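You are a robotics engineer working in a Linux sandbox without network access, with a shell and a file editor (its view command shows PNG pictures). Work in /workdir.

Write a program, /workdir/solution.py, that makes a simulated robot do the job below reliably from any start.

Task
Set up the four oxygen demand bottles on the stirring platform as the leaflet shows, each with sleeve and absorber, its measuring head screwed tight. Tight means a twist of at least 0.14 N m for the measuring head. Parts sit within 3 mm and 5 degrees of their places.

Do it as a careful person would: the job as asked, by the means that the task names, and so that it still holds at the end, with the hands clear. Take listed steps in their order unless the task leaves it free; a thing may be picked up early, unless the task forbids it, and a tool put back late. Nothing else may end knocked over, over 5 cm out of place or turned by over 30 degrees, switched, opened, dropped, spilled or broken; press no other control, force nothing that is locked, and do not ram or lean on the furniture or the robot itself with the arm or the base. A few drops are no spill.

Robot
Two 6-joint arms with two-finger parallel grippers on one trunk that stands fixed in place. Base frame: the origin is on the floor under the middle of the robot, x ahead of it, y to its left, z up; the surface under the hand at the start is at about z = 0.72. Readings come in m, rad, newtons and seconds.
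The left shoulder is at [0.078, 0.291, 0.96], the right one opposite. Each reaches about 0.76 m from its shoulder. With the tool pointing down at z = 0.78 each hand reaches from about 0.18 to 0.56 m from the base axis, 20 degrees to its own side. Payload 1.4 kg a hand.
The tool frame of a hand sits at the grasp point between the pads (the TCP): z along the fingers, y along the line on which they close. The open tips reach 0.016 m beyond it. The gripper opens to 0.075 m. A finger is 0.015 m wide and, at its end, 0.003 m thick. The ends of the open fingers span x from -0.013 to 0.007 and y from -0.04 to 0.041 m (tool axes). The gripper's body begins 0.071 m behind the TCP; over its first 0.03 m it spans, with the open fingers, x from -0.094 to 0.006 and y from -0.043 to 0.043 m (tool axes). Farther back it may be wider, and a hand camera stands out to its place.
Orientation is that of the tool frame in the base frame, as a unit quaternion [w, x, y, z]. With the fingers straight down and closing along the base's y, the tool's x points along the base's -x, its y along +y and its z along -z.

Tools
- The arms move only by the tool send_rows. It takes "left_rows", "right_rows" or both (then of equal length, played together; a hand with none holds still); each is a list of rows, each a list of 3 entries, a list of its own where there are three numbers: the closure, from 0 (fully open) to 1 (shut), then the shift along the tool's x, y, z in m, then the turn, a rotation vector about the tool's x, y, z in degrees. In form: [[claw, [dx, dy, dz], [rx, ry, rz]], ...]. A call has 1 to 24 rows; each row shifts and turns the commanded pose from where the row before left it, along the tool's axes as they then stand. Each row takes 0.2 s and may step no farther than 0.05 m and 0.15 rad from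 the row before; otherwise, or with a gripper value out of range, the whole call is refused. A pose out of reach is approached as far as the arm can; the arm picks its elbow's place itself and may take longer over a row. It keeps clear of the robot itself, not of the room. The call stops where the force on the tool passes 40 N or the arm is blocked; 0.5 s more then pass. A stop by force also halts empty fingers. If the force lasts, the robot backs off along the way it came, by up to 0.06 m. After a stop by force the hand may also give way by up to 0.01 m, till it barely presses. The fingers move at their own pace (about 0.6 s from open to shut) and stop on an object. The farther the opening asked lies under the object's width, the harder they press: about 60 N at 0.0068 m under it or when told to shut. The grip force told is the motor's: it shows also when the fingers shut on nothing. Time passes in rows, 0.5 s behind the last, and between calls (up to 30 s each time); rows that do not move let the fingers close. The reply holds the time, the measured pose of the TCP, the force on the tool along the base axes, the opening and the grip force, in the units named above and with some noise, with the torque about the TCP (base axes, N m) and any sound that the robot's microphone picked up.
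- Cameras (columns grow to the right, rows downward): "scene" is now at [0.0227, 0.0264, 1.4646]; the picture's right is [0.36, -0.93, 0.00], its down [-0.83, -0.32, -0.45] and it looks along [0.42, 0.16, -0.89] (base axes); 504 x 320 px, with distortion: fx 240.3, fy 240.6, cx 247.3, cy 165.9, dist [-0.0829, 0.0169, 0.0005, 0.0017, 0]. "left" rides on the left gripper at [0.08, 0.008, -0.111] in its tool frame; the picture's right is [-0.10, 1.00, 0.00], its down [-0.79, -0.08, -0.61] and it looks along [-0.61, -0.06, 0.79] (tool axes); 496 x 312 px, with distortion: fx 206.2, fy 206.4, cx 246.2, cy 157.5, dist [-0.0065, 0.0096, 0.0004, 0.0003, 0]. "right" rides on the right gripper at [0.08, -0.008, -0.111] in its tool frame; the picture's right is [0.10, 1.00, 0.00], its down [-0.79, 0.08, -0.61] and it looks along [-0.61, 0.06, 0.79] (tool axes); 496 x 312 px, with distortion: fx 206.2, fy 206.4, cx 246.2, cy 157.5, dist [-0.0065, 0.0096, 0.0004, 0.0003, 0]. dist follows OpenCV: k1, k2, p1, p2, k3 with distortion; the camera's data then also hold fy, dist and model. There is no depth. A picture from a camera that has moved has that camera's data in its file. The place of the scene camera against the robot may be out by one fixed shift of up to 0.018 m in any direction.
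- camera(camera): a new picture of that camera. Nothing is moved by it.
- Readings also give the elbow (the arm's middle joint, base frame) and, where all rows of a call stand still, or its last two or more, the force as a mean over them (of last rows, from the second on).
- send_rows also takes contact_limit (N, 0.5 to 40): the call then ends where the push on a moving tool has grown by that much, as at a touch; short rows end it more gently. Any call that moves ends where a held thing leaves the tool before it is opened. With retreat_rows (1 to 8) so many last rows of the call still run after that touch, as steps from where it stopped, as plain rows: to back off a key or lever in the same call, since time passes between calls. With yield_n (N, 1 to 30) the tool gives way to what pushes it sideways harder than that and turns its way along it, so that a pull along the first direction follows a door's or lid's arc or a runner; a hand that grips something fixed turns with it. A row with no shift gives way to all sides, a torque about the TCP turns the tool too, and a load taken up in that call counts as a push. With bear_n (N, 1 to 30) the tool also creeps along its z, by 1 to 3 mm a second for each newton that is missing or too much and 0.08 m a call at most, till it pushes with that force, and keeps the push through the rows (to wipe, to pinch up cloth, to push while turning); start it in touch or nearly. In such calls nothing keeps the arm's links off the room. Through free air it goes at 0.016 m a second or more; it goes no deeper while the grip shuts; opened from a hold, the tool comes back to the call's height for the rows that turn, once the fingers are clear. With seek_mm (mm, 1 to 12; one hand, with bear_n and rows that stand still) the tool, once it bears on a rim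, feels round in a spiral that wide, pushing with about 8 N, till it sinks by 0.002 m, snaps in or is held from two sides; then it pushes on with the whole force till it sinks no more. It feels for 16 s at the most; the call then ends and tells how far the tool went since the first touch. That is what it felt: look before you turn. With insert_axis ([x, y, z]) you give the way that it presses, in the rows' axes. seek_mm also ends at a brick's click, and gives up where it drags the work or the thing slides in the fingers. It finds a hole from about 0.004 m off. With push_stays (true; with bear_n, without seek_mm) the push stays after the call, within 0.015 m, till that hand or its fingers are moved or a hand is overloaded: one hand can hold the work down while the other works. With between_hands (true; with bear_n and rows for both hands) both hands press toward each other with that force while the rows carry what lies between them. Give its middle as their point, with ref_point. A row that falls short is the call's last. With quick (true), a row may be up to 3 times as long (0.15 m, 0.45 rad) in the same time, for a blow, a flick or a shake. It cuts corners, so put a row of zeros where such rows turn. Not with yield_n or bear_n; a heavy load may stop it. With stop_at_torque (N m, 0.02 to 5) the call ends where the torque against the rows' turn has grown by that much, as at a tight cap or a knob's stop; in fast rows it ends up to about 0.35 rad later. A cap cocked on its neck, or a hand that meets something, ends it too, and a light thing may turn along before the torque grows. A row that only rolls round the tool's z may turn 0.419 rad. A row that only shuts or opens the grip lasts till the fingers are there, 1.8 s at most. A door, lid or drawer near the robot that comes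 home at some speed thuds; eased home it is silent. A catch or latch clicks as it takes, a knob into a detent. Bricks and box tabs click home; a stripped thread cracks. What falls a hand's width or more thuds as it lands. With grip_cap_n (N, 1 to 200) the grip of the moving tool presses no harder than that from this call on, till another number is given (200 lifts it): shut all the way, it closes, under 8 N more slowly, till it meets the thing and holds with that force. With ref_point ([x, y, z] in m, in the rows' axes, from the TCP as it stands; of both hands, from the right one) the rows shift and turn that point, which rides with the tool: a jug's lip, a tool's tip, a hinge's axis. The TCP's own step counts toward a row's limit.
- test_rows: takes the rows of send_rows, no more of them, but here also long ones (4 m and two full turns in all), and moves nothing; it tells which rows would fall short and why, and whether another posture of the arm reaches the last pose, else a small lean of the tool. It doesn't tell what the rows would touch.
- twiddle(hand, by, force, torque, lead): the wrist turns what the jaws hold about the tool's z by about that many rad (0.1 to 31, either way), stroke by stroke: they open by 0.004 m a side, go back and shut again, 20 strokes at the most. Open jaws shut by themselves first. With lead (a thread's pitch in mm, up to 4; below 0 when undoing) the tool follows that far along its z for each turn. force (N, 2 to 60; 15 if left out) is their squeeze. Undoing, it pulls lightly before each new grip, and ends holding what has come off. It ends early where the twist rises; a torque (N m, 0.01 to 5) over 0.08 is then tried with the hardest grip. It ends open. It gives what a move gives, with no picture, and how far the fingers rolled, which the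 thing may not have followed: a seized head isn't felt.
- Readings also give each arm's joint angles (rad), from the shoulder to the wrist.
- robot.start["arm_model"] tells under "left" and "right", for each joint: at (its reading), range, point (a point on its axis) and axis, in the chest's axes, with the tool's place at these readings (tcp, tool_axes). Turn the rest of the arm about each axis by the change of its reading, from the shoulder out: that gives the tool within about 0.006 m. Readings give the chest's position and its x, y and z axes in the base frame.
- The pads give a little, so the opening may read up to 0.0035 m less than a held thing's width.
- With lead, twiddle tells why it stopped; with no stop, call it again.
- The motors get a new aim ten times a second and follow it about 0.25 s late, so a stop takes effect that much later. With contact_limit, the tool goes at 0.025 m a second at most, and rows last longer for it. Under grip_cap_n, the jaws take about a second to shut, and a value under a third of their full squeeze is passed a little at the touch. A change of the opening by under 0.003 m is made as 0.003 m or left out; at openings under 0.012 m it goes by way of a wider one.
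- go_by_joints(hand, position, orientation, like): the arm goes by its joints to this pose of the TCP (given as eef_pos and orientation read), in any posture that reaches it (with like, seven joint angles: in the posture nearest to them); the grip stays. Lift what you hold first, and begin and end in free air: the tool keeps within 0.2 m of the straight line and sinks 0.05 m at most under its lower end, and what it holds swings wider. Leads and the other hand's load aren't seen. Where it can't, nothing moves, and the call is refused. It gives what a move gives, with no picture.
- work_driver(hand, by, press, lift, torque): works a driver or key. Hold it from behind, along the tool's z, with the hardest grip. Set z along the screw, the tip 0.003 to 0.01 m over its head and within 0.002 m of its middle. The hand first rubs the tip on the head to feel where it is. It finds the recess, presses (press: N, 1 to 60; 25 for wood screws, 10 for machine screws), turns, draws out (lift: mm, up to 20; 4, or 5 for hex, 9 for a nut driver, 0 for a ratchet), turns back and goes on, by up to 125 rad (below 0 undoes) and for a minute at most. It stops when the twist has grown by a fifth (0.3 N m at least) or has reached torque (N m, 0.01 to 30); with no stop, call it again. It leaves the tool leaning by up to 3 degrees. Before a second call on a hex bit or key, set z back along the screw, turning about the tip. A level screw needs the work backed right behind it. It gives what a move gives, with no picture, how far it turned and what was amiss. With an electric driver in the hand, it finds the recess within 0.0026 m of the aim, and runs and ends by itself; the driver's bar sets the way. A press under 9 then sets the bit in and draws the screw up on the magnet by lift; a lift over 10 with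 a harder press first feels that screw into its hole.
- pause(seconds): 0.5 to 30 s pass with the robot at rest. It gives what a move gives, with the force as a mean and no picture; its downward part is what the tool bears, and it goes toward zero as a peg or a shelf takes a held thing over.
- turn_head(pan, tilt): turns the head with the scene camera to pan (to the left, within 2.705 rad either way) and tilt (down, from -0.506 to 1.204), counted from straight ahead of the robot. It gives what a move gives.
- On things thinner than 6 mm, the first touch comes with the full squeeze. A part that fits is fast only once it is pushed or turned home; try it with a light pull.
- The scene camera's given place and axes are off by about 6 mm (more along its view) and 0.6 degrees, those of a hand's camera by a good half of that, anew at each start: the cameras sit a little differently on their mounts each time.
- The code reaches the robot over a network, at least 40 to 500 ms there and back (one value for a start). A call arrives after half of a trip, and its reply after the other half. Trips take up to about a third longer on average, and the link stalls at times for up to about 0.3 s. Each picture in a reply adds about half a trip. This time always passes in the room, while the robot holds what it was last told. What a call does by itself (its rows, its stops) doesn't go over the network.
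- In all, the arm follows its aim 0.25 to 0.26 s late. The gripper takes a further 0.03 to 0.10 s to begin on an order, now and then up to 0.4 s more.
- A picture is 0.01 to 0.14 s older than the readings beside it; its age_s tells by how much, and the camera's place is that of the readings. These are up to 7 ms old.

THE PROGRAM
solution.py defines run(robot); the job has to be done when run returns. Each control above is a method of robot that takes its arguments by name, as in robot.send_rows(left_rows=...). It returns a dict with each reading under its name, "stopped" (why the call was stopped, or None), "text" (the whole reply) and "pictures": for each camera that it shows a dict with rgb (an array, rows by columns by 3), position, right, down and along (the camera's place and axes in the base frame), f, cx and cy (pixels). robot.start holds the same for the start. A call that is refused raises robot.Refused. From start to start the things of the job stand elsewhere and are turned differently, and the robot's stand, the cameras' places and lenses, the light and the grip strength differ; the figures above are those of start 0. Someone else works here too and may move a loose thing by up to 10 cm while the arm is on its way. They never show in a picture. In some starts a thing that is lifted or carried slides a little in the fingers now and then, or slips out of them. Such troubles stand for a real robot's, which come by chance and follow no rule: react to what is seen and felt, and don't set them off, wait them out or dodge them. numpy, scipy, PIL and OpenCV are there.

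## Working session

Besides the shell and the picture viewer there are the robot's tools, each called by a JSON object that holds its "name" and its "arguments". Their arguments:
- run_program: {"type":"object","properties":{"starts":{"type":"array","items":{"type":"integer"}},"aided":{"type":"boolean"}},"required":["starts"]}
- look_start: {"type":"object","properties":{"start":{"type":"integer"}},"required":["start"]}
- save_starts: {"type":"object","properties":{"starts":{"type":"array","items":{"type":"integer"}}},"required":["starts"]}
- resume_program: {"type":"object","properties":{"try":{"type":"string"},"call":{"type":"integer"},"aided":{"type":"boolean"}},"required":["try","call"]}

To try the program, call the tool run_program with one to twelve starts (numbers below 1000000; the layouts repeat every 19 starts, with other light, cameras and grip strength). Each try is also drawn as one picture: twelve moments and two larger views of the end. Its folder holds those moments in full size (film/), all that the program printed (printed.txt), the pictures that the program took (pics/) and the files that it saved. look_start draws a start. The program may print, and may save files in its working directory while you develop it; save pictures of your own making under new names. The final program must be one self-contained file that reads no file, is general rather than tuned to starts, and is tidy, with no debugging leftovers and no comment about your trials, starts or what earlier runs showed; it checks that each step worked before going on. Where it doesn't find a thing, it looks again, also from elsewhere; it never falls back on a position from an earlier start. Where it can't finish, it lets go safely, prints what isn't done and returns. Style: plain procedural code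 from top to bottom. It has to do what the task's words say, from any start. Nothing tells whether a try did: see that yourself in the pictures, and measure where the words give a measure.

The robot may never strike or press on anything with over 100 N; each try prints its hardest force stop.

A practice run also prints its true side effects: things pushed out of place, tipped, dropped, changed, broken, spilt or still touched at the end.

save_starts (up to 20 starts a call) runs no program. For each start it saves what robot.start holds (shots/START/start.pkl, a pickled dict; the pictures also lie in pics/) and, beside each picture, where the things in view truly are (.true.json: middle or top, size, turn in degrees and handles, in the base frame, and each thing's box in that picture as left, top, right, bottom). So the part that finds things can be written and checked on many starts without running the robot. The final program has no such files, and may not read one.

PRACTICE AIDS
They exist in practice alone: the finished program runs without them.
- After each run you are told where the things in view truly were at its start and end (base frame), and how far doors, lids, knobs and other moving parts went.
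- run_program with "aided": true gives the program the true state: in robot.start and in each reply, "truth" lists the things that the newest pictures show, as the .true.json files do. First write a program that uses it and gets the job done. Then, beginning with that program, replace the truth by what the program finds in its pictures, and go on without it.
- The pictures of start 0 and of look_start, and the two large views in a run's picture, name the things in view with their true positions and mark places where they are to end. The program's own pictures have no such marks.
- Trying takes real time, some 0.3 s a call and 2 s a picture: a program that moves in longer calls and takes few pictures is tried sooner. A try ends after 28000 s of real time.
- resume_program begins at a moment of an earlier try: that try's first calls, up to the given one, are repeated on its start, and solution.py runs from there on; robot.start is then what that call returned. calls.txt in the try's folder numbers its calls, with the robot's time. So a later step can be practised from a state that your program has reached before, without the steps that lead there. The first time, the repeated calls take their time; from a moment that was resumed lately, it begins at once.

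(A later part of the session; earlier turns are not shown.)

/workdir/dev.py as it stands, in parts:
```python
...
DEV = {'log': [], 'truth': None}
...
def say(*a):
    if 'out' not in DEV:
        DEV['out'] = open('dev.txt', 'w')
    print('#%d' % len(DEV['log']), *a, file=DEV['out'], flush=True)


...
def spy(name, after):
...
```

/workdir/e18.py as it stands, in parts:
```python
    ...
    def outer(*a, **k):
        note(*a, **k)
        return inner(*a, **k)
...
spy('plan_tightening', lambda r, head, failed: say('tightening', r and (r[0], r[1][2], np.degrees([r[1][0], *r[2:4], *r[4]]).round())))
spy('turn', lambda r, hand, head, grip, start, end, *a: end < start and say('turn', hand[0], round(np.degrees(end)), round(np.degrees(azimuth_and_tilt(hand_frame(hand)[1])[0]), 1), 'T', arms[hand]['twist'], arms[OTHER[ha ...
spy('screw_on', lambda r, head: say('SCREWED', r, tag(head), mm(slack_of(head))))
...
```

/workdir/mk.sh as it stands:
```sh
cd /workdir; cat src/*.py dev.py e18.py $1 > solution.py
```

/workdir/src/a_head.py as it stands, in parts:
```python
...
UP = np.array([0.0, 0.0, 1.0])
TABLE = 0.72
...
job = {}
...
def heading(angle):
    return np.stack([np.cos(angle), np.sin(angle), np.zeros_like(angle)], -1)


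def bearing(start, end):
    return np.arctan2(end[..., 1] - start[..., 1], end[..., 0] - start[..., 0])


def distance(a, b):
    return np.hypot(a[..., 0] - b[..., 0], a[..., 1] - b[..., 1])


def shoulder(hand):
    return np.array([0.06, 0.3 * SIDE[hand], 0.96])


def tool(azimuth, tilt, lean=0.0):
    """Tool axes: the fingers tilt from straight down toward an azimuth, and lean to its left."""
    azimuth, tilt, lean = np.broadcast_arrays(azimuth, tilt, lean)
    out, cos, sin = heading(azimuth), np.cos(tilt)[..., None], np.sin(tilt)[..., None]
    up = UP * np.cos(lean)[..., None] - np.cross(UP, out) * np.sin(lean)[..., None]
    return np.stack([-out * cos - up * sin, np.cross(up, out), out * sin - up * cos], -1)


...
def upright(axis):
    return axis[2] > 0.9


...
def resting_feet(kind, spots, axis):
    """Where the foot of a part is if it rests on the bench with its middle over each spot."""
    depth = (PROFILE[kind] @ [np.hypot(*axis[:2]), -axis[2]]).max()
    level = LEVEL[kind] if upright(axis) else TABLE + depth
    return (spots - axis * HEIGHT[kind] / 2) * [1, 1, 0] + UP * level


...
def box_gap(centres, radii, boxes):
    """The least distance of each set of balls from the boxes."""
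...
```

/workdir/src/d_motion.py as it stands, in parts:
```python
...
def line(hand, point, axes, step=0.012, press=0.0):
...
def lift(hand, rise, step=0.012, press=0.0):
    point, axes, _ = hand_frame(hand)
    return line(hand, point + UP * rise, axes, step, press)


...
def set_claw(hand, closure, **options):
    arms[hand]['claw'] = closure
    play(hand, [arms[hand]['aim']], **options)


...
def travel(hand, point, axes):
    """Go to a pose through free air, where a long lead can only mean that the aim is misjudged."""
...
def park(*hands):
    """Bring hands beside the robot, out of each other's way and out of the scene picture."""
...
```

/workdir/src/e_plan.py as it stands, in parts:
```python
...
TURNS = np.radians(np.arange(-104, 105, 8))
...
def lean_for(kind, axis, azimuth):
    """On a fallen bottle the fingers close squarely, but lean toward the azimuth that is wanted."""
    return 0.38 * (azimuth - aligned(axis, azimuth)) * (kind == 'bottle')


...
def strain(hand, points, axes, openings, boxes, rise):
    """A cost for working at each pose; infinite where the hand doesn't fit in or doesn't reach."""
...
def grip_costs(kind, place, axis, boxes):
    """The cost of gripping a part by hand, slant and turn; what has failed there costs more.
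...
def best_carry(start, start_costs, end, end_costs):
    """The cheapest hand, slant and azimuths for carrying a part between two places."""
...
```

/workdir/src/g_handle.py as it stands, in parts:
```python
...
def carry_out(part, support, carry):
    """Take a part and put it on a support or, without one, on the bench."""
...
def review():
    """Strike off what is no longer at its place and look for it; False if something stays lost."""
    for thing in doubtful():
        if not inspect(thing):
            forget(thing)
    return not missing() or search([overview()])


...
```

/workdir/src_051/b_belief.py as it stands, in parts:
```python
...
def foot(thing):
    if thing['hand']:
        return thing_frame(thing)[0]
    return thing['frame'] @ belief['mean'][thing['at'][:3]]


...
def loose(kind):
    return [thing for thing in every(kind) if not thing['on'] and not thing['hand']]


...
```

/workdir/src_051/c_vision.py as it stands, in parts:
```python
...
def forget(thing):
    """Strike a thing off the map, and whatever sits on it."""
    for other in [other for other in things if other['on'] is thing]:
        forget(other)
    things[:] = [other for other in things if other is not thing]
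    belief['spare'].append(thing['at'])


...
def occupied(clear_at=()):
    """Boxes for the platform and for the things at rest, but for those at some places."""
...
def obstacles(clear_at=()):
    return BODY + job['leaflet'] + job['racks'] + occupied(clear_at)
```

```bash
cd /workdir; sed -i 's/azimuth_and_tilt/tool_angles/g' e18.py; cat dev.py | cut -c1-200; cut -c1-220 e18.py | sed -n 1,50p; cat > e27.py <<'E'


plain_fill = fill
DEV['most'] = 9


def awkward(part, rng, push):
    home, hand = foot(part), 'left'
    boxes = obstacles([home])
    flat = job['leaflet'] + job['racks'] + occupied([home])
    here = grip_costs('bottle', home, UP, boxes)
    for _ in range(200):
        way = bearing(shoulder(hand), home) + (rng.uniform(-0.7, 0.7) if push else rng.choice([-1, 1]) * rng.uniform(1.1, 2.2))
        frame = tool(way, np.pi / 2)
        spot = home + heading(np.array(way)) * 0.095 if push else home + heading(np.array(rng.uniform(0, 7))) * rng.uniform(0, 0.1)
        place = resting_feet('bottle', spot, frame[:, 2])
        pts = (place + np.outer([0.15, .5, .85], frame[:, 2]) * 0.125) * [1, 1, 0] + UP * TABLE
        if box_gap(pts, 0.027, flat) < 0.025 or spot[1] > 0.68:
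            continue
        there = grip_costs('bottle', place, frame[:, 2], boxes)
        if np.isinf(there.min()):
            continue
        if push:
            return {'way': way} if distance(shoulder(hand), spot) > 0.66 else None
        leans = np.abs(lean_for('bottle', frame[:, 2], bearing(shoulder(hand), place) + TURNS))
        c = best_carry(home, here, place, there)
        if np.isfinite(c['cost']) and np.isinf(there[0][:, leans < 0.17].min()):
            return dict(c, frame=frame)


def fill(kind):
    if kind == 'sleeve':
        raise SystemError('bottles done')
    if all(upright(t['frame'][:, 2]) for t in loose(kind)) and DEV.get('dropped', 0) < 3 and DEV.get('left') != len(loose(kind)):
        DEV['left'] = len(loose(kind))
        rng = np.random.default_rng(len(DEV['log']))
        parts = sorted(loose(kind), key=lambda t: -distance(shoulder('left'), foot(t)))
        first = DEV.get('dropped', 0) % 2 == 0
        for push, part in itertools.product((first, not first), parts):
            c = awkward(part, rng, push)
            if not c:
                continue
            if push:
                hand, home = 'left', foot(part)
                out, az = heading(np.array(c['way'])), bearing(shoulder('left'), foot(part))
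                pts = home + UP * 0.118 + np.outer([-0.045, 0.045], out)
                tilts = [t for t in np.arange(0.6, 1.5, 0.1) if np.isfinite(strain(hand, pts, tool(az + 0 * pts[:, 0], t), [0.0], obstacles([home]), 0.05)).all()]
                if not tilts:
                    continue
                axes = tool(az, tilts[0])
                park('right')
                set_claw(hand, 1.0, grip_cap_n=20)
                travel(hand, pts[0] + UP * 0.05, axes)
                line(hand, pts[0], axes)
                line(hand, pts[1], axes, 0.006)
                lift(hand, 0.06)
                set_claw(hand, 0.0)
                say('PUSHED', home, np.degrees(c['way']))
            else:
                say('LAY', c['end'], c['frame'][:, 2], np.degrees([c['slant'], lean_for(kind, c['frame'][:, 2], c['give'])]), carry_out(part, None, c))
            DEV['dropped'] = DEV.get('dropped', 0) + 1
            if any(t is part for t in things):
                forget(part)
            review()
            if not loose(kind):
                return
            break
    say('TRUTH', [(np.round(x['centre'], 3).tolist(), x['tilt']) for x in DEV['truth'] or [] if 'bottle' in x['name'] and x['centre'][2] < .8])
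    return plain_fill(kind)


spy('put_down', lambda r, *a: say('put_down', r))
spy('take', lambda r, part, hand, az, slant: say('TAKE', r, hand, np.degrees([az, slant]).round()))
E
sh mk.sh e27.py
```

```text
# ================================================================ practice wrapper
import pickle, time, traceback, os
np.set_printoptions(precision=4, suppress=True, linewidth=200)
DEV = {'log': [], 'truth': None}


class Tap:
    def __init__(self, robot):
        self.robot, self.start, self.Refused = robot, robot.start, robot.Refused

    def __getattr__(self, name):
        def call(**kw):
            r = getattr(self.robot, name)(**kw)
            if r.get('truth') is not None:
                DEV['truth'] = r['truth']
            slim = dict(r, pictures={c: {k: v for k, v in p.items() if k != 'rgb'} for c, p in (r.get('pictures') or {}).items()})
            DEV['log'].append((name, {k: v for k, v in kw.items() if 'rows' not in k}, slim))
            if r.get('stopped') or 'short by' in r['text'] or 'sound' in r['text'] or 'heard' in r['text']:
                say('>>', [l[:200] for l in r['text'].split('\n') if not any(l.startswith(k) for k in ['time_s', 'left_', 'right_', 'chest', 'head pan', 'taken', 'stops so']) and 'allow a turn' not in
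            return r
        return call


def say(*a):
    if 'out' not in DEV:
        DEV['out'] = open('dev.txt', 'w')
    print('#%d' % len(DEV['log']), *a, file=DEV['out'], flush=True)


def state():
    return {'belief': belief, 'arms': arms, 'things': things, 'job': {k: v for k, v in job.items() if k not in ('robot', 'overview')},
            'overview': {k: v for k, v in job.get('overview', {}).items() if k not in ('maps', 'rgb', 'free', 'fits', 'bodies')}}


def spy(name, after):
    inner = globals()[name]

    def outer(*a, **k):
        r = inner(*a, **k)
        after(r, *a, **k)
        return r
    globals()[name] = outer


def tag(t):
    if 'tag' not in t:
        DEV['n'] = DEV.get('n', -1) + 1
        t['tag'] = t['kind'][0] + str(DEV['n'])
    return t['tag']


def told(v, _):
    say('look', v['camera'], 'ok' if v['trusted'] else 'UNTRUSTED', ' '.join((tag(t) if f['seen'] else tag(t).upper()) + '!' * int(f['surprise'] > 16) + '*' * bool(t['hand']) for t in things if (f := 
    DEV.setdefault('fits', {})[len(DEV['log'])] = {tag(t): {k: (np.float32(x) if k == 'uv' else x) for k, x in f.items() if k not in ('points', 'normals', 'stripe')} for t in things if (f := v['fits']


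spy('digest', told)
spy('confirmed', lambda r, views, t, *a: r and say('new', tag(t), foot(t)))
spy('best_fit', lambda r, views, kind, spots: say('fit', kind, round(r[0], 2), (r[1] + r[2][:, 2] * HEIGHT[kind] / 2).round(3), r[2][:, 2].round(2)))
real_run = globals().get('run')


def run(robot):
    t0 = time.process_time()
    try:
        dev_main(Tap(robot))
    except Exception:
        print(traceback.format_exc()[-350:])
    finally:
        pickle.dump({'log': DEV['log'], 'fits': DEV.get('fits'), 'marks': DEV.get('marks'), 'leads': DEV.get('leads'), 'start': robot.start, 'state': state()}, open('data.pkl', 'wb'))
        print('calls', len(DEV['log']), 'cpu', round(time.process_time() - t0))


def dev_main(robot):
    real_run(robot)


def true_of(t):
    c = [x for x in DEV['truth'] or [] if t['kind'] in x['name'].replace('oxygen demand ', '')]
    if not c:
        return None
    p = foot(t) + foot_and_axis(t)[1] * HEIGHT[t['kind']] / 2
    x = min(c, key=lambda x: np.linalg.norm(x['centre'] - p))
    return x if np.linalg.norm(x['centre'] - p) < 0.05 else None


def mm(v):
    return (np.array(v) * 1e3).round(1).tolist()


def lined(r, hand, place, azimuth, cameras, support, aside):
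    t = held(hand)
    a, b = true_of(t), support and (true_of(support) if support['kind'] != 'ring' else None)
    x = belief['mean'][t['at']]
    say('line_up', r, tag(t), 'err', mm(foot(t) - place()), 'in hand', mm(x[:3]), np.degrees(x[3:]).round(1), 'open', arms[hand]['opening'],
        *(['TRUE', mm(np.array(a['centre'][:2]) - b['centre'][:2]) if b else '', 'dz', mm(a['foot_top_z'][0] - foot(t)[2]), 'tilt', a['tilt']] if a else []))


def sat(r, t, s, cameras):
    height = FIT[t['kind']]['rest']
    a = true_of(t)
    say('seated', r, tag(t), mm(foot(t) - foot(s) - UP * height), np.degrees(belief['mean'][t['at'][3:]]).round(1), *(['TRUE', a['foot_top_z'][0], a['tilt']] if a else []))


def swung(r, hand, head, *a):
    h, b = true_of(head), true_of(head['on'])
    say('regrip', r, 'slack', mm(slack_of(head)), *(['TRUE', h['foot_top_z'][0], 'yaw', (h['yaw'] - b['yaw']) % 360, b['yaw'], 'tilt', h['tilt'], b['tilt']] if h and b else []))


def before(name, note):
    inner = globals()[name]

    def outer(*a, **k):
        note(*a, **k)
        return inner(*a, **k)
    globals()[name] = outer


def mark():
    DEV.setdefault('marks', {})[len(DEV['log'])] = pickle.dumps(state())


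spy('line_up', lined)
spy('seated', sat)
spy('regrip', swung)
```

{"name": "run_program", "arguments": {"starts": [9520,9524,9525,9531,9532,9534], "aided": true}}

```text
start 9520: the program ran to its end; ended at 746 s after 418 calls; force stops 0; side effects: none; picture: runs/054_start9520/film.png
truly, at the start (base frame, m): stirring platform middle [0.452, 0.237, 0.741], turned -96.0 degrees; oxygen demand bottle middle [0.588, 0.207, 0.782], turned 88.0 degrees; rubber sleeve middle [0.247, 0.451, 0.743], turned 159.0 degrees; absorber capsule middle [0.324, 0.146, 0.752], turned -90.0 degrees; oxygen demand bottle middle [0.507, 0.68, 0.782], turned 178.0 degrees; rubber sleeve middle [0.332, 0.608, 0.743], turned -163.0 degrees; absorber capsule middle [0.324, 0.104, 0.752], turned -90.0 degrees; oxygen demand bottle middle [0.435, 0.585, 0.782], turned 16.0 degrees; rubber sleeve middle [0.485, 0.512, 0.743], turned 64.0 degrees; absorber capsule middle [0.323, 0.062, 0.752], turned -90.0 degrees; oxygen demand bottle middle [0.576, 0.543, 0.782], turned -159.0 degrees; rubber sleeve middle [0.323, 0.547, 0.743], turned -12.0 degrees; absorber capsule middle [0.323, 0.02, 0.752], turned -90.0 degrees; measuring head middle [0.597, -0.028, 0.747], turned 31.0 degrees; measuring head middle [0.468, -0.037, 0.747], turned -41.0 degrees; measuring head middle [0.332, -0.102, 0.747], turned -168.0 degrees
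truly, at the end (base frame, m): stirring platform middle [0.452, 0.237, 0.741], turned -96.0 degrees; oxygen demand bottle middle [0.44, 0.105, 0.81], turned 71.0 degrees; rubber sleeve middle [0.247, 0.451, 0.743], turned 159.0 degrees; absorber capsule middle [0.324, 0.146, 0.752], turned -90.0 degrees; oxygen demand bottle middle [0.449, 0.193, 0.81], turned 100.0 degrees; rubber sleeve middle [0.332, 0.608, 0.743], turned -163.0 degrees; absorber capsule middle [0.324, 0.104, 0.752], turned -90.0 degrees; oxygen demand bottle middle [0.466, 0.369, 0.81], turned 19.0 degrees; rubber sleeve middle [0.485, 0.512, 0.743], turned 64.0 degrees; oxygen demand bottle middle [0.457, 0.28, 0.81], turned 61.0 degrees; rubber sleeve middle [0.323, 0.547, 0.743], turned -12.0 degrees; absorber capsule middle [0.323, 0.02, 0.752], turned -90.0 degrees; measuring head middle [0.597, -0.028, 0.747], turned 31.0 degrees; measuring head middle [0.489, -0.196, 0.747], turned -15.0 degrees; measuring head middle [0.332, -0.102, 0.747], turned -168.0 degrees; absorber holder middle [0.324, 0.083, 0.731], turned -90.0 degrees
search ['bottle'] 84; search ['bottle'] 303; ile "solution.py", line 2360, in dev_main
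    real_run(robot)
    ~~~~~~~~^^^^^^^
  File "solution.py", line 2277, in run
    follow_leaflet()
    ~~~~~~~~~~~~~~^^
  File "solution.py", line 2250, in follow_leaflet
    fill(kind)
    ~~~~^^^^^^
  File "solution.py", line 2470, in fill
    raise SystemError('bottles done')
SystemError: bottles done

calls 418 cpu 36

start 9524: the program ran to its end; ended at 624 s after 375 calls; force stops 0; side effects: none; picture: runs/054_start9524/film.png
truly, at the start (base frame, m): stirring platform middle [0.479, 0.191, 0.741], turned -87.0 degrees; oxygen demand bottle middle [0.487, 0.58, 0.782], turned 144.0 degrees; rubber sleeve middle [0.651, 0.465, 0.743], turned 38.0 degrees; absorber capsule middle [0.349, 0.148, 0.752], turned -93.0 degrees; oxygen demand bottle middle [0.676, 0.536, 0.782], turned 180.0 degrees; rubber sleeve middle [0.423, 0.418, 0.743], turned -146.0 degrees; absorber capsule middle [0.347, 0.106, 0.752], turned -93.0 degrees; oxygen demand bottle middle [0.286, 0.634, 0.782], turned 74.0 degrees; rubber sleeve middle [0.295, 0.201, 0.743], turned 4.0 degrees; absorber capsule middle [0.345, 0.065, 0.752], turned -93.0 degrees; oxygen demand bottle middle [0.488, 0.474, 0.782], turned -177.0 degrees; rubber sleeve middle [0.586, 0.33, 0.743], turned -26.0 degrees; absorber capsule middle [0.343, 0.023, 0.752], turned -93.0 degrees; measuring head middle [0.316, -0.092, 0.747], turned 95.0 degrees; measuring head middle [0.559, -0.067, 0.747], turned -125.0 degrees; measuring head middle [0.46, -0.109, 0.747], turned -142.0 degrees
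truly, at the end (base frame, m): stirring platform middle [0.479, 0.191, 0.741], turned -87.0 degrees; oxygen demand bottle middle [0.478, 0.235, 0.81], turned 63.0 degrees; rubber sleeve middle [0.651, 0.465, 0.743], turned 38.0 degrees; absorber capsule middle [0.349, 0.148, 0.752], turned -93.0 degrees; oxygen demand bottle middle [0.471, 0.323, 0.81], turned 13.0 degrees; rubber sleeve middle [0.423, 0.418, 0.743], turned -146.0 degrees; absorber capsule middle [0.347, 0.106, 0.752], turned -93.0 degrees; oxygen demand bottle middle [0.487, 0.059, 0.81], turned -11.0 degrees; rubber sleeve middle [0.295, 0.201, 0.743], turned 4.0 degrees; absorber capsule middle [0.345, 0.065, 0.752], turned -93.0 degrees; oxygen demand bottle middle [0.482, 0.146, 0.81], turned 102.0 degrees; rubber sleeve middle [0.586, 0.33, 0.743], turned -26.0 degrees; measuring head middle [0.316, -0.092, 0.747], turned 95.0 degrees; measuring head middle [0.559, -0.067, 0.747], turned -125.0 degrees; absorber holder middle [0.346, 0.085, 0.731], turned -93.0 degrees; sleeve holder middle [0.318, 0.35, 0.731], turned -90.0 degrees
search ['bottle'] 102; ile "solution.py", line 2360, in dev_main
    real_run(robot)
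    ~~~~~~~~^^^^^^^
  File "solution.py", line 2277, in run
    follow_leaflet()
    ~~~~~~~~~~~~~~^^
  File "solution.py", line 2250, in follow_leaflet
    fill(kind)
    ~~~~^^^^^^
  File "solution.py", line 2470, in fill
    raise SystemError('bottles done')
SystemError: bottles done

calls 375 cpu 42

start 9525: the program ran to its end; ended at 505 s after 303 calls; force stops 0; side effects: none; picture: runs/054_start9525/film.png
truly, at the start (base frame, m): stirring platform middle [0.521, 0.107, 0.741], turned -88.0 degrees; oxygen demand bottle middle [0.726, 0.361, 0.782], turned -145.0 degrees; rubber sleeve middle [0.426, 0.222, 0.743], turned -97.0 degrees; absorber capsule middle [0.389, 0.054, 0.752], turned -90.0 degrees; oxygen demand bottle middle [0.59, 0.388, 0.782], turned -170.0 degrees; rubber sleeve middle [0.421, 0.164, 0.743], turned -2.0 degrees; absorber capsule middle [0.389, 0.012, 0.752], turned -90.0 degrees; oxygen demand bottle middle [0.689, 0.459, 0.782], turned 6.0 degrees; rubber sleeve middle [0.321, 0.025, 0.743], turned 52.0 degrees; absorber capsule middle [0.389, -0.03, 0.752], turned -90.0 degrees; oxygen demand bottle middle [0.345, 0.402, 0.782], turned 75.0 degrees; rubber sleeve middle [0.483, 0.448, 0.743], turned 57.0 degrees; absorber capsule middle [0.389, -0.072, 0.752], turned -90.0 degrees; measuring head middle [0.505, -0.152, 0.747], turned 78.0 degrees; measuring head middle [0.667, -0.196, 0.747], turned -52.0 degrees; measuring head middle [0.423, -0.244, 0.747], turned -133.0 degrees
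truly, at the end (base frame, m): stirring platform middle [0.521, 0.107, 0.741], turned -88.0 degrees; oxygen demand bottle middle [0.521, 0.151, 0.81], turned -176.0 degrees; rubber sleeve middle [0.426, 0.222, 0.743], turned -97.0 degrees; absorber capsule middle [0.389, 0.054, 0.752], turned -90.0 degrees; oxygen demand bottle middle [0.527, -0.026, 0.81], turned 146.0 degrees; rubber sleeve middle [0.421, 0.164, 0.743], turned -2.0 degrees; absorber capsule middle [0.389, 0.012, 0.752], turned -90.0 degrees; oxygen demand bottle middle [0.702, 0.509, 0.748], turned -141.0 degrees; rubber sleeve middle [0.321, 0.025, 0.743], turned 52.0 degrees; absorber capsule middle [0.389, -0.03, 0.752], turned -90.0 degrees; oxygen demand bottle middle [0.523, 0.063, 0.81], turned -4.0 degrees; rubber sleeve middle [0.483, 0.448, 0.743], turned 57.0 degrees; absorber capsule middle [0.389, -0.072, 0.752], turned -90.0 degrees; measuring head middle [0.505, -0.152, 0.747], turned 78.0 degrees; measuring head middle [0.667, -0.196, 0.747], turned -52.0 degrees; measuring head middle [0.423, -0.244, 0.747], turned -133.0 degrees
recover b15 109; search ['bottle'] 116; Not done: 1 of the bottles not in place; 4 of the sleeves not in place; 4 of the absorbers not in place; 4 of the heads not in place
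calls 303 cpu 27

start 9531: the program ran to its end; ended at 548 s after 324 calls; force stops 0; side effects: none; picture: runs/054_start9531/film.png
truly, at the start (base frame, m): stirring platform middle [0.486, 0.203, 0.741], turned -90.0 degrees; oxygen demand bottle middle [0.674, 0.5, 0.782], turned -40.0 degrees; rubber sleeve middle [0.56, 0.491, 0.743], turned 177.0 degrees; absorber capsule middle [0.279, 0.128, 0.752], turned -89.0 degrees; oxygen demand bottle middle [0.43, 0.721, 0.782], turned 143.0 degrees; rubber sleeve middle [0.592, 0.216, 0.743], turned -29.0 degrees; absorber capsule middle [0.28, 0.086, 0.752], turned -89.0 degrees; oxygen demand bottle middle [0.41, 0.621, 0.782], turned 106.0 degrees; rubber sleeve middle [0.335, 0.597, 0.743], turned 102.0 degrees; absorber capsule middle [0.28, 0.044, 0.752], turned -89.0 degrees; oxygen demand bottle middle [0.451, 0.499, 0.782], turned -19.0 degrees; rubber sleeve middle [0.375, 0.377, 0.743], turned -28.0 degrees; absorber capsule middle [0.281, 0.002, 0.752], turned -89.0 degrees; measuring head middle [0.348, -0.144, 0.747], turned 47.0 degrees; measuring head middle [0.376, 0.056, 0.747], turned -48.0 degrees; measuring head middle [0.61, -0.184, 0.747], turned 167.0 degrees
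truly, at the end (base frame, m): stirring platform middle [0.486, 0.203, 0.741], turned -90.0 degrees; oxygen demand bottle middle [0.727, 0.558, 0.748], turned -141.0 degrees; rubber sleeve middle [0.56, 0.491, 0.743], turned 177.0 degrees; absorber capsule middle [0.279, 0.128, 0.752], turned -89.0 degrees; oxygen demand bottle middle [0.487, 0.246, 0.81], turned 55.0 degrees; rubber sleeve middle [0.432, -0.056, 0.743], turned -76.0 degrees; absorber capsule middle [0.28, 0.086, 0.752], turned -89.0 degrees; oxygen demand bottle middle [0.487, 0.159, 0.81], turned 5.0 degrees; rubber sleeve middle [0.335, 0.597, 0.743], turned 102.0 degrees; absorber capsule middle [0.28, 0.044, 0.752], turned -89.0 degrees; oxygen demand bottle middle [0.488, 0.07, 0.81], turned -74.0 degrees; rubber sleeve middle [0.375, 0.377, 0.743], turned -28.0 degrees; absorber capsule middle [0.281, 0.002, 0.752], turned -89.0 degrees; measuring head middle [0.348, -0.144, 0.747], turned 47.0 degrees; measuring head middle [0.376, 0.056, 0.747], turned -48.0 degrees; measuring head middle [0.61, -0.184, 0.747], turned 167.0 degrees
search ['bottle'] 90; recover b20 189; search ['bottle'] 196; Not done: 1 of the bottles not in place; 4 of the sleeves not in place; 4 of the absorbers not in place; 4 of the heads not in place
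calls 324 cpu 38

start 9532: the program ran to its end; ended at 558 s after 273 calls; force stops 0; side effects: none; picture: runs/054_start9532/film.png
truly, at the start (base frame, m): stirring platform middle [0.39, 0.172, 0.741], turned -95.0 degrees; oxygen demand bottle middle [0.452, 0.609, 0.782], turned 159.0 degrees; rubber sleeve middle [0.266, 0.215, 0.743], turned -77.0 degrees; absorber capsule middle [0.272, 0.143, 0.752], turned -106.0 degrees; oxygen demand bottle middle [0.429, 0.456, 0.782], turned 60.0 degrees; rubber sleeve middle [0.547, 0.41, 0.743], turned 13.0 degrees; absorber capsule middle [0.26, 0.103, 0.752], turned -106.0 degrees; oxygen demand bottle middle [0.327, 0.562, 0.782], turned -116.0 degrees; rubber sleeve middle [0.202, 0.286, 0.743], turned 100.0 degrees; absorber capsule middle [0.249, 0.062, 0.752], turned -106.0 degrees; oxygen demand bottle middle [0.636, 0.506, 0.782], turned 165.0 degrees; rubber sleeve middle [0.51, 0.111, 0.743], turned 133.0 degrees; absorber capsule middle [0.237, 0.022, 0.752], turned -106.0 degrees; measuring head middle [0.28, -0.098, 0.747], turned 95.0 degrees; measuring head middle [0.521, 0.033, 0.747], turned -83.0 degrees; measuring head middle [0.481, -0.075, 0.747], turned -62.0 degrees
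truly, at the end (base frame, m): stirring platform middle [0.39, 0.172, 0.741], turned -95.0 degrees; oxygen demand bottle middle [0.395, 0.216, 0.81], turned 68.0 degrees; rubber sleeve middle [0.266, 0.215, 0.743], turned -77.0 degrees; absorber capsule middle [0.272, 0.143, 0.752], turned -106.0 degrees; oxygen demand bottle middle [0.379, 0.041, 0.81], turned -1.0 degrees; rubber sleeve middle [0.547, 0.41, 0.743], turned 13.0 degrees; absorber capsule middle [0.26, 0.103, 0.752], turned -106.0 degrees; oxygen demand bottle middle [0.387, 0.129, 0.81], turned 139.0 degrees; rubber sleeve middle [0.202, 0.286, 0.743], turned 100.0 degrees; absorber capsule middle [0.249, 0.062, 0.752], turned -106.0 degrees; oxygen demand bottle middle [0.663, 0.567, 0.748], turned 4.0 degrees; rubber sleeve middle [0.51, 0.111, 0.743], turned 133.0 degrees; absorber capsule middle [0.237, 0.022, 0.752], turned -106.0 degrees; measuring head middle [0.28, -0.098, 0.747], turned 95.0 degrees; measuring head middle [0.521, 0.033, 0.747], turned -83.0 degrees; measuring head middle [0.481, -0.075, 0.747], turned -62.0 degrees
search ['bottle'] 37; recover b20 157; search ['bottle'] 164; Not done: 1 of the bottles not in place; 4 of the sleeves not in place; 4 of the absorbers not in place; 4 of the heads not in place
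calls 273 cpu 30

start 9534: the program ran to its end; ended at 483 s after 270 calls; force stops 0; side effects: none; picture: runs/054_start9534/film.png
truly, at the start (base frame, m): stirring platform middle [0.519, 0.051, 0.741], turned 93.0 degrees; oxygen demand bottle middle [0.474, 0.534, 0.782], turned 151.0 degrees; rubber sleeve middle [0.291, 0.227, 0.743], turned 76.0 degrees; absorber capsule middle [0.311, 0.068, 0.752], turned -79.0 degrees; oxygen demand bottle middle [0.357, 0.58, 0.782], turned 151.0 degrees; rubber sleeve middle [0.31, 0.362, 0.743], turned 152.0 degrees; absorber capsule middle [0.319, 0.027, 0.752], turned -79.0 degrees; oxygen demand bottle middle [0.447, 0.356, 0.782], turned 121.0 degrees; rubber sleeve middle [0.442, 0.425, 0.743], turned 3.0 degrees; absorber capsule middle [0.327, -0.014, 0.752], turned -79.0 degrees; oxygen demand bottle middle [0.754, 0.452, 0.782], turned 95.0 degrees; rubber sleeve middle [0.548, 0.374, 0.743], turned 6.0 degrees; absorber capsule middle [0.334, -0.056, 0.752], turned -79.0 degrees; measuring head middle [0.556, -0.21, 0.747], turned -80.0 degrees; measuring head middle [0.402, -0.189, 0.747], turned -46.0 degrees; measuring head middle [0.63, -0.046, 0.747], turned -10.0 degrees
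truly, at the end (base frame, m): stirring platform middle [0.519, 0.051, 0.741], turned 93.0 degrees; oxygen demand bottle middle [0.516, 0.096, 0.81], turned 65.0 degrees; rubber sleeve middle [0.291, 0.227, 0.743], turned 76.0 degrees; absorber capsule middle [0.311, 0.068, 0.752], turned -79.0 degrees; oxygen demand bottle middle [0.523, 0.006, 0.81], turned 50.0 degrees; rubber sleeve middle [0.31, 0.362, 0.743], turned 152.0 degrees; absorber capsule middle [0.319, 0.027, 0.752], turned -79.0 degrees; oxygen demand bottle middle [0.528, -0.081, 0.81], turned 97.0 degrees; rubber sleeve middle [0.442, 0.425, 0.743], turned 3.0 degrees; absorber capsule middle [0.327, -0.014, 0.752], turned -79.0 degrees; oxygen demand bottle middle [0.512, 0.183, 0.81], turned -57.0 degrees; rubber sleeve middle [0.548, 0.374, 0.743], turned 6.0 degrees; measuring head middle [0.556, -0.21, 0.747], turned -80.0 degrees; measuring head middle [0.63, -0.046, 0.747], turned -10.0 degrees; measuring head middle [0.349, -0.282, 0.747], turned -172.0 degrees; absorber holder middle [0.323, 0.006, 0.731], turned -79.0 degrees
recover b12 61; search ['bottle'] 68; ile "solution.py", line 2360, in dev_main
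    real_run(robot)
    ~~~~~~~~^^^^^^^
  File "solution.py", line 2277, in run
    follow_leaflet()
    ~~~~~~~~~~~~~~^^
  File "solution.py", line 2250, in follow_leaflet
    fill(kind)
    ~~~~^^^^^^
  File "solution.py", line 2470, in fill
    raise SystemError('bottles done')
SystemError: bottles done

calls 270 cpu 25
```

```bash
cd /workdir; cp solution_051.py solution.py; for s in 9525 9531 9532; do echo "=== $s"; grep -v " look \| new \|seated True" runs/054_start$s/dev.txt | cut -c1-230 | awk '!/carry bottle/ || !seen[$0]++' | head -44; done
```

```text
=== 9525
#27 CARRY b15 [0.7005 0.4766 0.72  ] None left [64. -1. 61.] 5.8
#41 close_in True left b15 [-0.4, 0.3, -0.3]
#43 take True b15 open 0.0548 52.1
#43 TAKE True left [-1. 64.]
#101 line_up True b15 err [0.6, 0.8, -2.6] in hand [1.5, 0.2, -76.2] [-0.  -0.5] open 0.0548 TRUE  dz -35.2 tilt 90
#104 lower False [10.4, 4.4, 7.5]
#104 let_go 0.0548 51.5
#109 put_down False
#109 RECOVER b15
#109 LAY [0.7233 0.4546 0.7468] [-0.6255  0.7802 -0.    ] [ 64.     -25.6859] False
#136 fit bottle 0.91 [0.711 0.524 0.747] [-0.66  0.75 -0.  ]
#143 fit bottle 0.9 [0.712 0.526 0.747] [-0.65  0.76 -0.  ]
#143 TRUTH [([0.726, 0.361, 0.782], 0), ([0.59, 0.388, 0.782], 0), ([0.702, 0.509, 0.748], 90), ([0.345, 0.402, 0.782], 0)]
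#143 CARRY b14 [0.5991 0.403  0.7201] r3 left [ 36.  11. -33.] 0.0
#154 close_in True left b14 [-0.3, 0.1, 0.3]
#156 take True b14 open 0.0556 52.2
#156 TAKE True left [11. 36.]
#174 line_up True b14 err [-0.3, -0.2, 0.8] in hand [0.8, -0.0, -77.0] [-0.1  1.1] open 0.0556 TRUE  dz -0.7 tilt 1
#191 line_up True b14 err [1.0, 0.3, -1.7] in hand [1.0, -0.1, -77.2] [-0.1  1.1] open 0.0556 TRUE  dz -0.2 tilt 1
#193 lower True [-1.0, -1.3, -1.8]
#195 lower True [0.2, 0.4, 1.3]
#195 let_go 0.0556 52.1
#200 TRUTH [([0.726, 0.361, 0.782], 0), ([0.702, 0.509, 0.748], 90), ([0.345, 0.402, 0.782], 0)]
#200 CARRY b12 [0.354  0.4161 0.7201] r2 left [ 28.  22. -57.] 0.2
#212 close_in True left b12 [0.7, 0.0, -0.6]
#214 take True b12 open 0.0551 51.9
#214 TAKE True left [22. 28.]
#228 line_up True b12 err [0.2, -1.2, 0.6] in hand [-0.5, 0.1, -76.0] [0.  0.3] open 0.0551 TRUE  dz 0.1 tilt 1
#237 line_up True b12 err [-0.6, -0.7, -1.4] in hand [-0.3, 0.1, -76.2] [0.1 0.2] open 0.0551 TRUE  dz 0.2 tilt 0
#238 lower True [0.5, -0.5, 3.3]
#239 lower True [-0.1, -0.3, 1.5]
#239 let_go 0.0551 51.9
#244 TRUTH [([0.726, 0.361, 0.782], 0), ([0.702, 0.509, 0.748], 90)]
#244 CARRY b13 [0.7356 0.3757 0.7198] r1 left [ 60. -18. -48.] 0.8
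#260 close_in True left b13 [0.7, -0.1, 1.2]
#262 take True b13 open 0.0551 52.1
#262 TAKE True left [-18.  60.]
#272 line_up True b13 err [-0.6, -0.7, 2.2] in hand [0.3, -0.0, -75.6] [0.1 0.4] open 0.0551 TRUE  dz -0.2 tilt 1
#276 line_up True b13 err [0.9, -0.5, 1.1] in hand [0.6, -0.0, -75.6] [0.1 0.3] open 0.0551 TRUE  dz -0.2 tilt 1
#277 lower True [0.1, -0.1, 1.3]
#278 lower True [0.0, -0.2, 1.3]
#278 let_go 0.0551 51.7
#283 TRUTH [([0.702, 0.509, 0.748], 90)]
#290 TRUTH [([0.702, 0.509, 0.748], 90)]
=== 9531
#28 CARRY s10 [0.5949 0.2172 0.7197] None left [ 32.  -1. -44.] 1.0
#42 close_in True left s10 [0.5, -0.4, 0.6]
#44 take True s10 open 0.0182 3.8
#44 TAKE True left [-1. 32.]
#70 line_up True s10 err [-0.1, 0.1, 0.0] in hand [2.4, -0.1, -46.9] [ 0.1 -0.2] open 0.018 TRUE  dz -0.0 tilt 1
#71 lower True [0.2, -0.6, 3.4]
#71 let_go 0.018 3.4
#76 put_down True
#86 PUSHED [0.6779 0.5015 0.72  ] 42.632966118509124
#110 fit bottle 0.85 [0.677 0.49  0.782] [0. 0. 1.]
#117 fit bottle 0.88 [0.676 0.49  0.782] [0. 0. 1.]
#117 TRUTH [([0.673, 0.489, 0.782], 0), ([0.43, 0.721, 0.782], 0), ([0.41, 0.621, 0.782], 0), ([0.451, 0.499, 0.782], 0)]
#117 CARRY b14 [0.4535 0.5027 0.72  ] r3 left [ 28.  27. -28.] 0.0
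#127 close_in True left b14 [0.6, -0.0, 0.8]
#129 take True b14 open 0.0538 59.0
#129 TAKE True left [27. 28.]
#140 line_up True b14 err [-0.9, -1.4, -1.6] in hand [-0.8, 0.0, -77.5] [0.1 0.2] open 0.0538 TRUE  dz -0.1 tilt 0
#149 line_up True b14 err [0.4, 0.1, -0.1] in hand [-1.0, 0.0, -77.5] [0.1 0.5] open 0.0538 TRUE  dz 0.3 tilt 1
#150 lower True [0.1, -0.7, 2.9]
#151 lower True [-0.3, -0.4, 1.7]
#151 let_go 0.0538 59.8
#156 CARRY b20 [0.6746 0.4899 0.7199] None left [68. 25. 62.] 6.0
#167 close_in True left b20 [-0.6, -0.4, -0.0]
#169 take True b20 open 0.0548 59.0
#169 TAKE True left [25. 68.]
#181 line_up True b20 err [-1.0, -0.0, 1.3] in hand [-1.9, 0.0, -76.7] [0.1 1.3] open 0.0548 TRUE  dz -31.1 tilt 90
#184 lower False [7.9, 1.3, 5.2]
#184 let_go 0.0548 58.7
#189 put_down False
#189 RECOVER b20
#189 LAY [0.7075 0.4663 0.7468] [-0.6315  0.7754 -0.    ] [ 68.     -25.3677] False
#216 fit bottle 0.93 [0.731 0.559 0.747] [-0.63  0.77 -0.  ]
#223 fit bottle 0.9 [0.731 0.56  0.747] [-0.63  0.78 -0.  ]
#223 TRUTH [([0.727, 0.558, 0.748], 90), ([0.43, 0.721, 0.782], 0), ([0.41, 0.621, 0.782], 0)]
#223 CARRY b13 [0.4124 0.6239 0.7201] r1 left [ 36.  51. -50.] 0.3
#233 close_in True left b13 [0.4, -0.6, -1.2]
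#235 take True b13 open 0.0552 58.6
#235 TAKE True left [51. 36.]
#244 line_up True b13 err [-0.3, -0.7, 1.6] in hand [-1.6, -0.1, -75.9] [0.2 1.7] open 0.0552 TRUE  dz 0.2 tilt 1
#257 line_up True b13 err [0.8, -0.1, -0.8] in hand [-1.4, -0.2, -76.0] [0.2 1.6] open 0.0552 TRUE  dz -0.4 tilt 2
#258 lower True [0.5, -0.1, 1.3]
#259 lower True [-0.1, 0.1, 1.2]
#259 let_go 0.0552 59.0
#264 TRUTH [([0.727, 0.558, 0.748], 90), ([0.43, 0.721, 0.782], 0)]
=== 9532
#33 PUSHED [0.6437 0.5054 0.7194] 35.25025165873344
#57 fit bottle 0.85 [0.659 0.514 0.782] [0. 0. 1.]
#64 fit bottle 0.84 [0.658 0.514 0.782] [0. 0. 1.]
#64 TRUTH [([0.452, 0.609, 0.782], 0), ([0.429, 0.456, 0.782], 0), ([0.327, 0.562, 0.782], 0), ([0.655, 0.515, 0.782], 0)]
#64 CARRY b13 [0.4307 0.4556 0.7202] r3 left [ 24.  23. -40.] 0.0
#78 close_in True left b13 [0.5, 0.1, -1.6]
#80 take True b13 open 0.055 51.1
#80 TAKE True left [23. 24.]
#89 line_up True b13 err [0.5, -0.3, -0.7] in hand [-1.4, 0.0, -75.2] [-0.2  0.8] open 0.0549 TRUE  dz -1.2 tilt 0
#95 line_up True b13 err [-0.3, 1.1, -2.0] in hand [-1.4, 0.0, -75.1] [-0.2  0.9] open 0.0549 TRUE  dz -0.9 tilt 1
#96 lower True [-0.5, -0.3, 2.3]
#97 lower True [0.4, 0.6, 2.6]
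#97 let_go 0.0549 50.8
#102 CARRY b20 [0.656  0.5136 0.72  ] None left [ 76.  20. -26.] 7.2
#114 close_in True left b20 [-0.5, 0.3, 0.7]
#116 take True b20 open 0.055 51.4
#116 TAKE True left [20. 76.]
#149 line_up True b20 err [-0.2, -0.9, -0.3] in hand [-0.8, 0.6, -77.6] [0.4 1.1] open 0.055 TRUE  dz -37.5 tilt 89
#152 lower False [7.7, 3.4, 5.4]
#152 let_go 0.055 50.7
#157 put_down False
#157 RECOVER b20
#157 LAY [0.6286 0.6268 0.7468] [ 0.0857 -0.9963 -0.    ] [76.     22.4078] False
#184 fit bottle 0.81 [0.666 0.569 0.747] [ 0.04 -1.   -0.  ]
#191 fit bottle 0.8 [0.666 0.569 0.747] [ 0.04 -1.   -0.  ]
#191 TRUTH [([0.452, 0.609, 0.782], 0), ([0.327, 0.562, 0.782], 0), ([0.663, 0.567, 0.748], 90)]
#191 CARRY b14 [0.326  0.5625 0.7204] r2 left [ 32.  45. -60.] 0.2
#202 close_in True left b14 [-0.5, -0.3, -0.9]
#204 take True b14 open 0.0543 51.2
#204 TAKE True left [45. 32.]
#212 line_up True b14 err [-1.2, 0.5, 0.2] in hand [0.6, -0.1, -75.3] [-0.1  1.2] open 0.0543 TRUE  dz -0.0 tilt 1
#217 line_up True b14 err [-0.0, -0.1, -0.8] in hand [0.4, -0.2, -75.4] [-0.1  1.5] open 0.0543 TRUE  dz -0.1 tilt 1
#218 lower True [0.6, 0.9, 0.9]
#219 lower True [-0.2, -0.2, 2.1]
#219 let_go 0.0543 50.9
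#224 TRUTH [([0.452, 0.609, 0.782], 0), ([0.663, 0.567, 0.748], 90)]
#224 CARRY b12 [0.4522 0.6085 0.7202] r1 left [ 36.  38. -54.] 0.4
#233 close_in True left b12 [0.0, -0.1, -0.4]
#235 take True b12 open 0.0555 51.0
#235 TAKE True left [38. 36.]
#243 line_up True b12 err [0.3, 0.6, -2.3] in hand [0.1, 0.0, -77.7] [0.1 1.1] open 0.0555 TRUE  dz 0.4 tilt 1
#246 line_up True b12 err [-0.1, -0.2, 1.1] in hand [0.2, 0.1, -77.8] [0.2 1.1] open 0.0555 TRUE  dz 0.0 tilt 1
#247 lower True [0.4, 0.4, -1.2]
#248 lower True [0.2, -0.4, 1.4]
```

```bash
cd /workdir; for s in 9520 9524 9534; do echo "=== $s"; grep -v " look \| new \|seated True" runs/054_start$s/dev.txt | cut -c1-200 | head -40; done
```

```text
=== 9520
#27 CARRY b14 [0.5031 0.6854 0.72  ] None left [ 64.  17. 107.] 3.4
#39 close_in True left b14 [0.7, 0.0, -2.0]
#41 take True b14 open 0.054 56.9
#41 TAKE True left [17. 64.]
#70 line_up True b14 err [-0.4, 0.3, 0.1] in hand [-2.4, 0.4, -74.0] [0.1 0.5] open 0.054 TRUE  dz -36.9 tilt 90
#72 lower True [3.8, 4.5, 2.7]
#72 let_go 0.054 57.0
#77 put_down True
#77 LAY [0.5529 0.6394 0.7468] [-0.787  0.617 -0.   ] [ 64.     -13.4327] True
#104 fit bottle 0.9 [0.502 0.683 0.746] [-0.83  0.56 -0.  ]
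#111 fit bottle 0.9 [0.507 0.681 0.747] [-0.78  0.62 -0.  ]
#111 TRUTH [([0.588, 0.207, 0.782], 0), ([0.513, 0.679, 0.748], 90), ([0.435, 0.585, 0.782], 0), ([0.576, 0.543, 0.782], 0)]
#111 CARRY b13 [0.5822 0.2071 0.7198] r3 left [ 28. -10. -28.] 0.0
#127 close_in True left b13 [0.1, 0.1, -1.1]
#129 take True b13 open 0.0548 56.7
#129 TAKE True left [-10.  28.]
#140 line_up True b13 err [0.2, 0.6, -1.0] in hand [1.5, -0.2, -75.7] [-0.2 -0.2] open 0.0548 TRUE  dz 0.0 tilt 0
#150 line_up True b13 err [-0.4, -0.9, -1.5] in hand [1.5, -0.3, -75.8] [-0.2  0. ] open 0.0548 TRUE  dz 0.5 tilt 1
#151 lower True [1.3, 0.3, 1.9]
#152 lower True [0.2, -0.1, 0.8]
#152 let_go 0.0548 56.7
#157 TRUTH [([0.513, 0.679, 0.748], 90), ([0.435, 0.585, 0.782], 0), ([0.576, 0.543, 0.782], 0)]
#157 CARRY b20 [0.5601 0.6341 0.7468] r2 left [ 64. 106. -56.] 3.2
#183 close_in True left b20 [0.6, -0.3, -0.8]
#185 take True b20 open 0.055 57.0
#185 TAKE True left [106.  64.]
#199 line_up True b20 err [-0.5, 0.4, 0.3] in hand [-0.6, -0.3, -77.0] [0.3 1. ] open 0.055 TRUE  dz -1.4 tilt 1
#222 line_up True b20 err [0.5, 0.8, -0.8] in hand [-0.3, -0.5, -77.3] [0.2 0.2] open 0.055 TRUE  dz -0.2 tilt 1
#223 lower True [-0.3, 0.1, 1.0]
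#224 lower True [-0.5, -0.5, 0.3]
#224 let_go 0.055 57.0
#229 CARRY b12 [0.5703 0.5431 0.7198] None left [ 60.  33. 110.] 4.7
#242 close_in True left b12 [0.5, -0.3, 0.1]
#244 take True b12 open 0.054 57.4
#244 TAKE True left [33. 60.]
#289 line_up True b12 err [0.2, -0.8, -1.7] in hand [-2.3, 0.0, -76.8] [0.5 1.9] open 0.054 TRUE  dz -39.1 tilt 88
#291 lower True [6.6, 3.6, 3.2]
#291 let_go 0.054 56.8
#296 put_down True
#296 LAY [0.6969 0.5579 0.7468] [-0.8572  0.515  -0.    ] [ 60.     -14.8042] True
=== 9524
#27 CARRY b15 [0.6921 0.5435 0.72  ] None left [ 64.  37. -22.] 4.2
#39 close_in True left b15 [-0.0, 0.1, -0.4]
#41 take True b15 open 0.0548 50.7
#41 TAKE True left [37. 64.]
#87 line_up False b15 err [0.9, -2.4, -0.3] in hand [2.0, 0.4, -75.2] [ 0.1 -0.7] open 0.0548 TRUE  dz -36.5 tilt 90
#90 lower False [4.9, 5.1, 8.7]
#90 let_go 0.0548 50.8
#95 put_down True
#95 LAY [0.6081 0.6666 0.7468] [ 0.1581 -0.9874 -0.    ] [64.     22.2981] True
#122 fit bottle 0.77 [0.643 0.614 0.747] [ 0.16 -0.99 -0.  ]
#129 fit bottle 0.77 [0.643 0.613 0.747] [ 0.16 -0.99 -0.  ]
#129 TRUTH [([0.487, 0.58, 0.782], 0), ([0.63, 0.606, 0.748], 90), ([0.286, 0.634, 0.782], 0), ([0.488, 0.474, 0.782], 0)]
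#129 CARRY b14 [0.294  0.641  0.7201] r3 left [ 28.  56. -29.] 0.0
#140 close_in True left b14 [-0.1, -0.7, -2.6]
#142 take True b14 open 0.0541 50.7
#142 TAKE True left [56. 28.]
#157 line_up True b14 err [-0.6, 0.8, -1.1] in hand [-0.7, -0.0, -72.1] [0.4 1. ] open 0.0541 TRUE  dz -1.2 tilt 2
#163 line_up True b14 err [0.5, 0.6, 1.1] in hand [-0.8, -0.0, -72.1] [0.4 1.1] open 0.0541 TRUE  dz -0.2 tilt 2
#164 lower True [0.1, -0.8, 2.1]
#165 lower True [-0.1, -0.6, 1.7]
#165 let_go 0.0541 50.8
#170 TRUTH [([0.487, 0.58, 0.782], 0), ([0.63, 0.606, 0.748], 90), ([0.488, 0.474, 0.782], 0)]
#170 CARRY b13 [0.4986 0.4793 0.72  ] r1 left [ 36.  30. -51.] 0.3
#180 close_in True left b13 [0.5, -0.4, 0.5]
#182 take True b13 open 0.0554 50.5
#182 TAKE True left [30. 36.]
#193 line_up True b13 err [-0.2, 1.3, -0.0] in hand [-0.2, -0.1, -76.9] [-0.1  0.5] open 0.0554 TRUE  dz 0.1 tilt 1
#207 line_up True b13 err [-0.3, -0.9, -0.2] in hand [-0.0, -0.3, -76.9] [-0.1  0.6] open 0.0554 TRUE  dz -0.7 tilt 1
#208 lower True [1.2, 0.2, 2.7]
#209 lower True [0.3, 0.7, 1.3]
#209 let_go 0.0554 50.6
#214 TRUTH [([0.487, 0.58, 0.782], 0), ([0.63, 0.606, 0.748], 90)]
#214 CARRY b12 [0.497  0.5849 0.7202] r2 left [ 36.  33. -48.] 0.3
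#226 close_in True left b12 [0.6, 0.3, -1.1]
#228 take True b12 open 0.0545 51.3
#228 TAKE True left [33. 36.]
#242 line_up True b12 err [0.6, -1.5, -1.0] in hand [-0.5, -0.1, -74.6] [-0.   0.1] open 0.0545 TRUE  dz -0.8 tilt 1
#247 line_up True b12 err [0.1, -0.5, -0.3] in hand [-0.6, -0.2, -74.8] [-0.   0.2] open 0.0545 TRUE  dz -0.6 tilt 1
#248 lower True [-0.8, 1.0, 1.2]
#249 lower True [-0.1, -0.8, 2.1]
=== 9534
#27 CARRY b12 [0.7606 0.4544 0.7198] None left [ 72.  12. -35.] 6.2
#38 close_in True left b12 [-0.4, 0.6, -0.0]
#40 take True b12 open 0.0544 50.1
#40 TAKE True left [12. 72.]
#53 line_up True b12 err [0.6, -0.3, 0.1] in hand [-1.5, 0.2, -77.2] [0.3 1. ] open 0.0542 TRUE  dz -34.9 tilt 89
#56 lower False [6.8, 0.8, 6.0]
#56 let_go 0.0542 49.9
#61 put_down False
#61 RECOVER b12
#61 LAY [0.7065 0.4487 0.7468] [-0.169  -0.9856 -0.    ] [72.     24.5799] False
#88 fit bottle 0.79 [0.727 0.379 0.747] [-0.19 -0.98 -0.  ]
#95 fit bottle 0.79 [0.727 0.379 0.747] [-0.19 -0.98 -0.  ]
#95 TRUTH [([0.474, 0.534, 0.782], 0), ([0.357, 0.58, 0.782], 0), ([0.447, 0.356, 0.782], 0), ([0.72, 0.377, 0.748], 90)]
#95 CARRY b15 [0.4512 0.3582 0.72  ] r2 left [ 40. -16. -39.] 0.2
#106 close_in True left b15 [0.1, -0.3, -3.2]
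#108 take True b15 open 0.0537 50.3
#108 TAKE True left [-16.  40.]
#121 line_up True b15 err [-1.6, -0.4, -2.0] in hand [-1.9, -0.2, -72.9] [-0.1  1.1] open 0.0537 TRUE  dz -1.0 tilt 1
#133 line_up True b15 err [1.2, 0.3, -1.6] in hand [-1.5, -0.2, -73.2] [-0.2  0.8] open 0.0537 TRUE  dz -0.4 tilt 1
#134 lower True [-0.3, -0.6, 2.1]
#135 lower True [-0.0, 0.7, 2.0]
#135 let_go 0.0537 50.2
#140 TRUTH [([0.474, 0.534, 0.782], 0), ([0.357, 0.58, 0.782], 0), ([0.72, 0.377, 0.748], 90)]
#140 CARRY b13 [0.3622 0.5844 0.7202] r3 left [ 32.  43. -56.] 0.1
#150 close_in True left b13 [0.4, -0.2, -1.2]
#152 take True b13 open 0.0539 49.6
#152 TAKE True left [43. 32.]
#167 line_up True b13 err [-1.1, -0.5, -0.5] in hand [-2.5, 0.1, -72.8] [0.6 0.6] open 0.0539 TRUE  dz -0.5 tilt 2
#175 line_up True b13 err [0.9, 0.5, 0.4] in hand [-2.7, 0.2, -72.8] [0.7 0.6] open 0.0539 TRUE  dz -0.4 tilt 2
#176 lower True [0.9, -0.8, 2.8]
#178 lower True [0.1, -1.4, 1.5]
#178 let_go 0.0539 49.2
#188 inspect True b20
#188 TRUTH [([0.474, 0.534, 0.782], 0), ([0.72, 0.377, 0.748], 90)]
#188 CARRY b14 [0.4787 0.5355 0.7202] r1 left [ 32.  29. -56.] 0.2
#199 close_in True left b14 [-0.1, 0.3, -3.8]
#201 take True b14 open 0.0554 50.0
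#201 TAKE True left [29. 32.]
#209 line_up True b14 err [0.4, 0.4, 2.2] in hand [-1.5, 0.0, -71.4] [0.2 0.7] open 0.0554 TRUE  dz -0.1 tilt 2
#216 line_up True b14 err [0.8, -0.6, -0.4] in hand [-1.1, 0.1, -71.4] [0.3 0.2] open 0.0554 TRUE  dz -0.6 tilt 2
```

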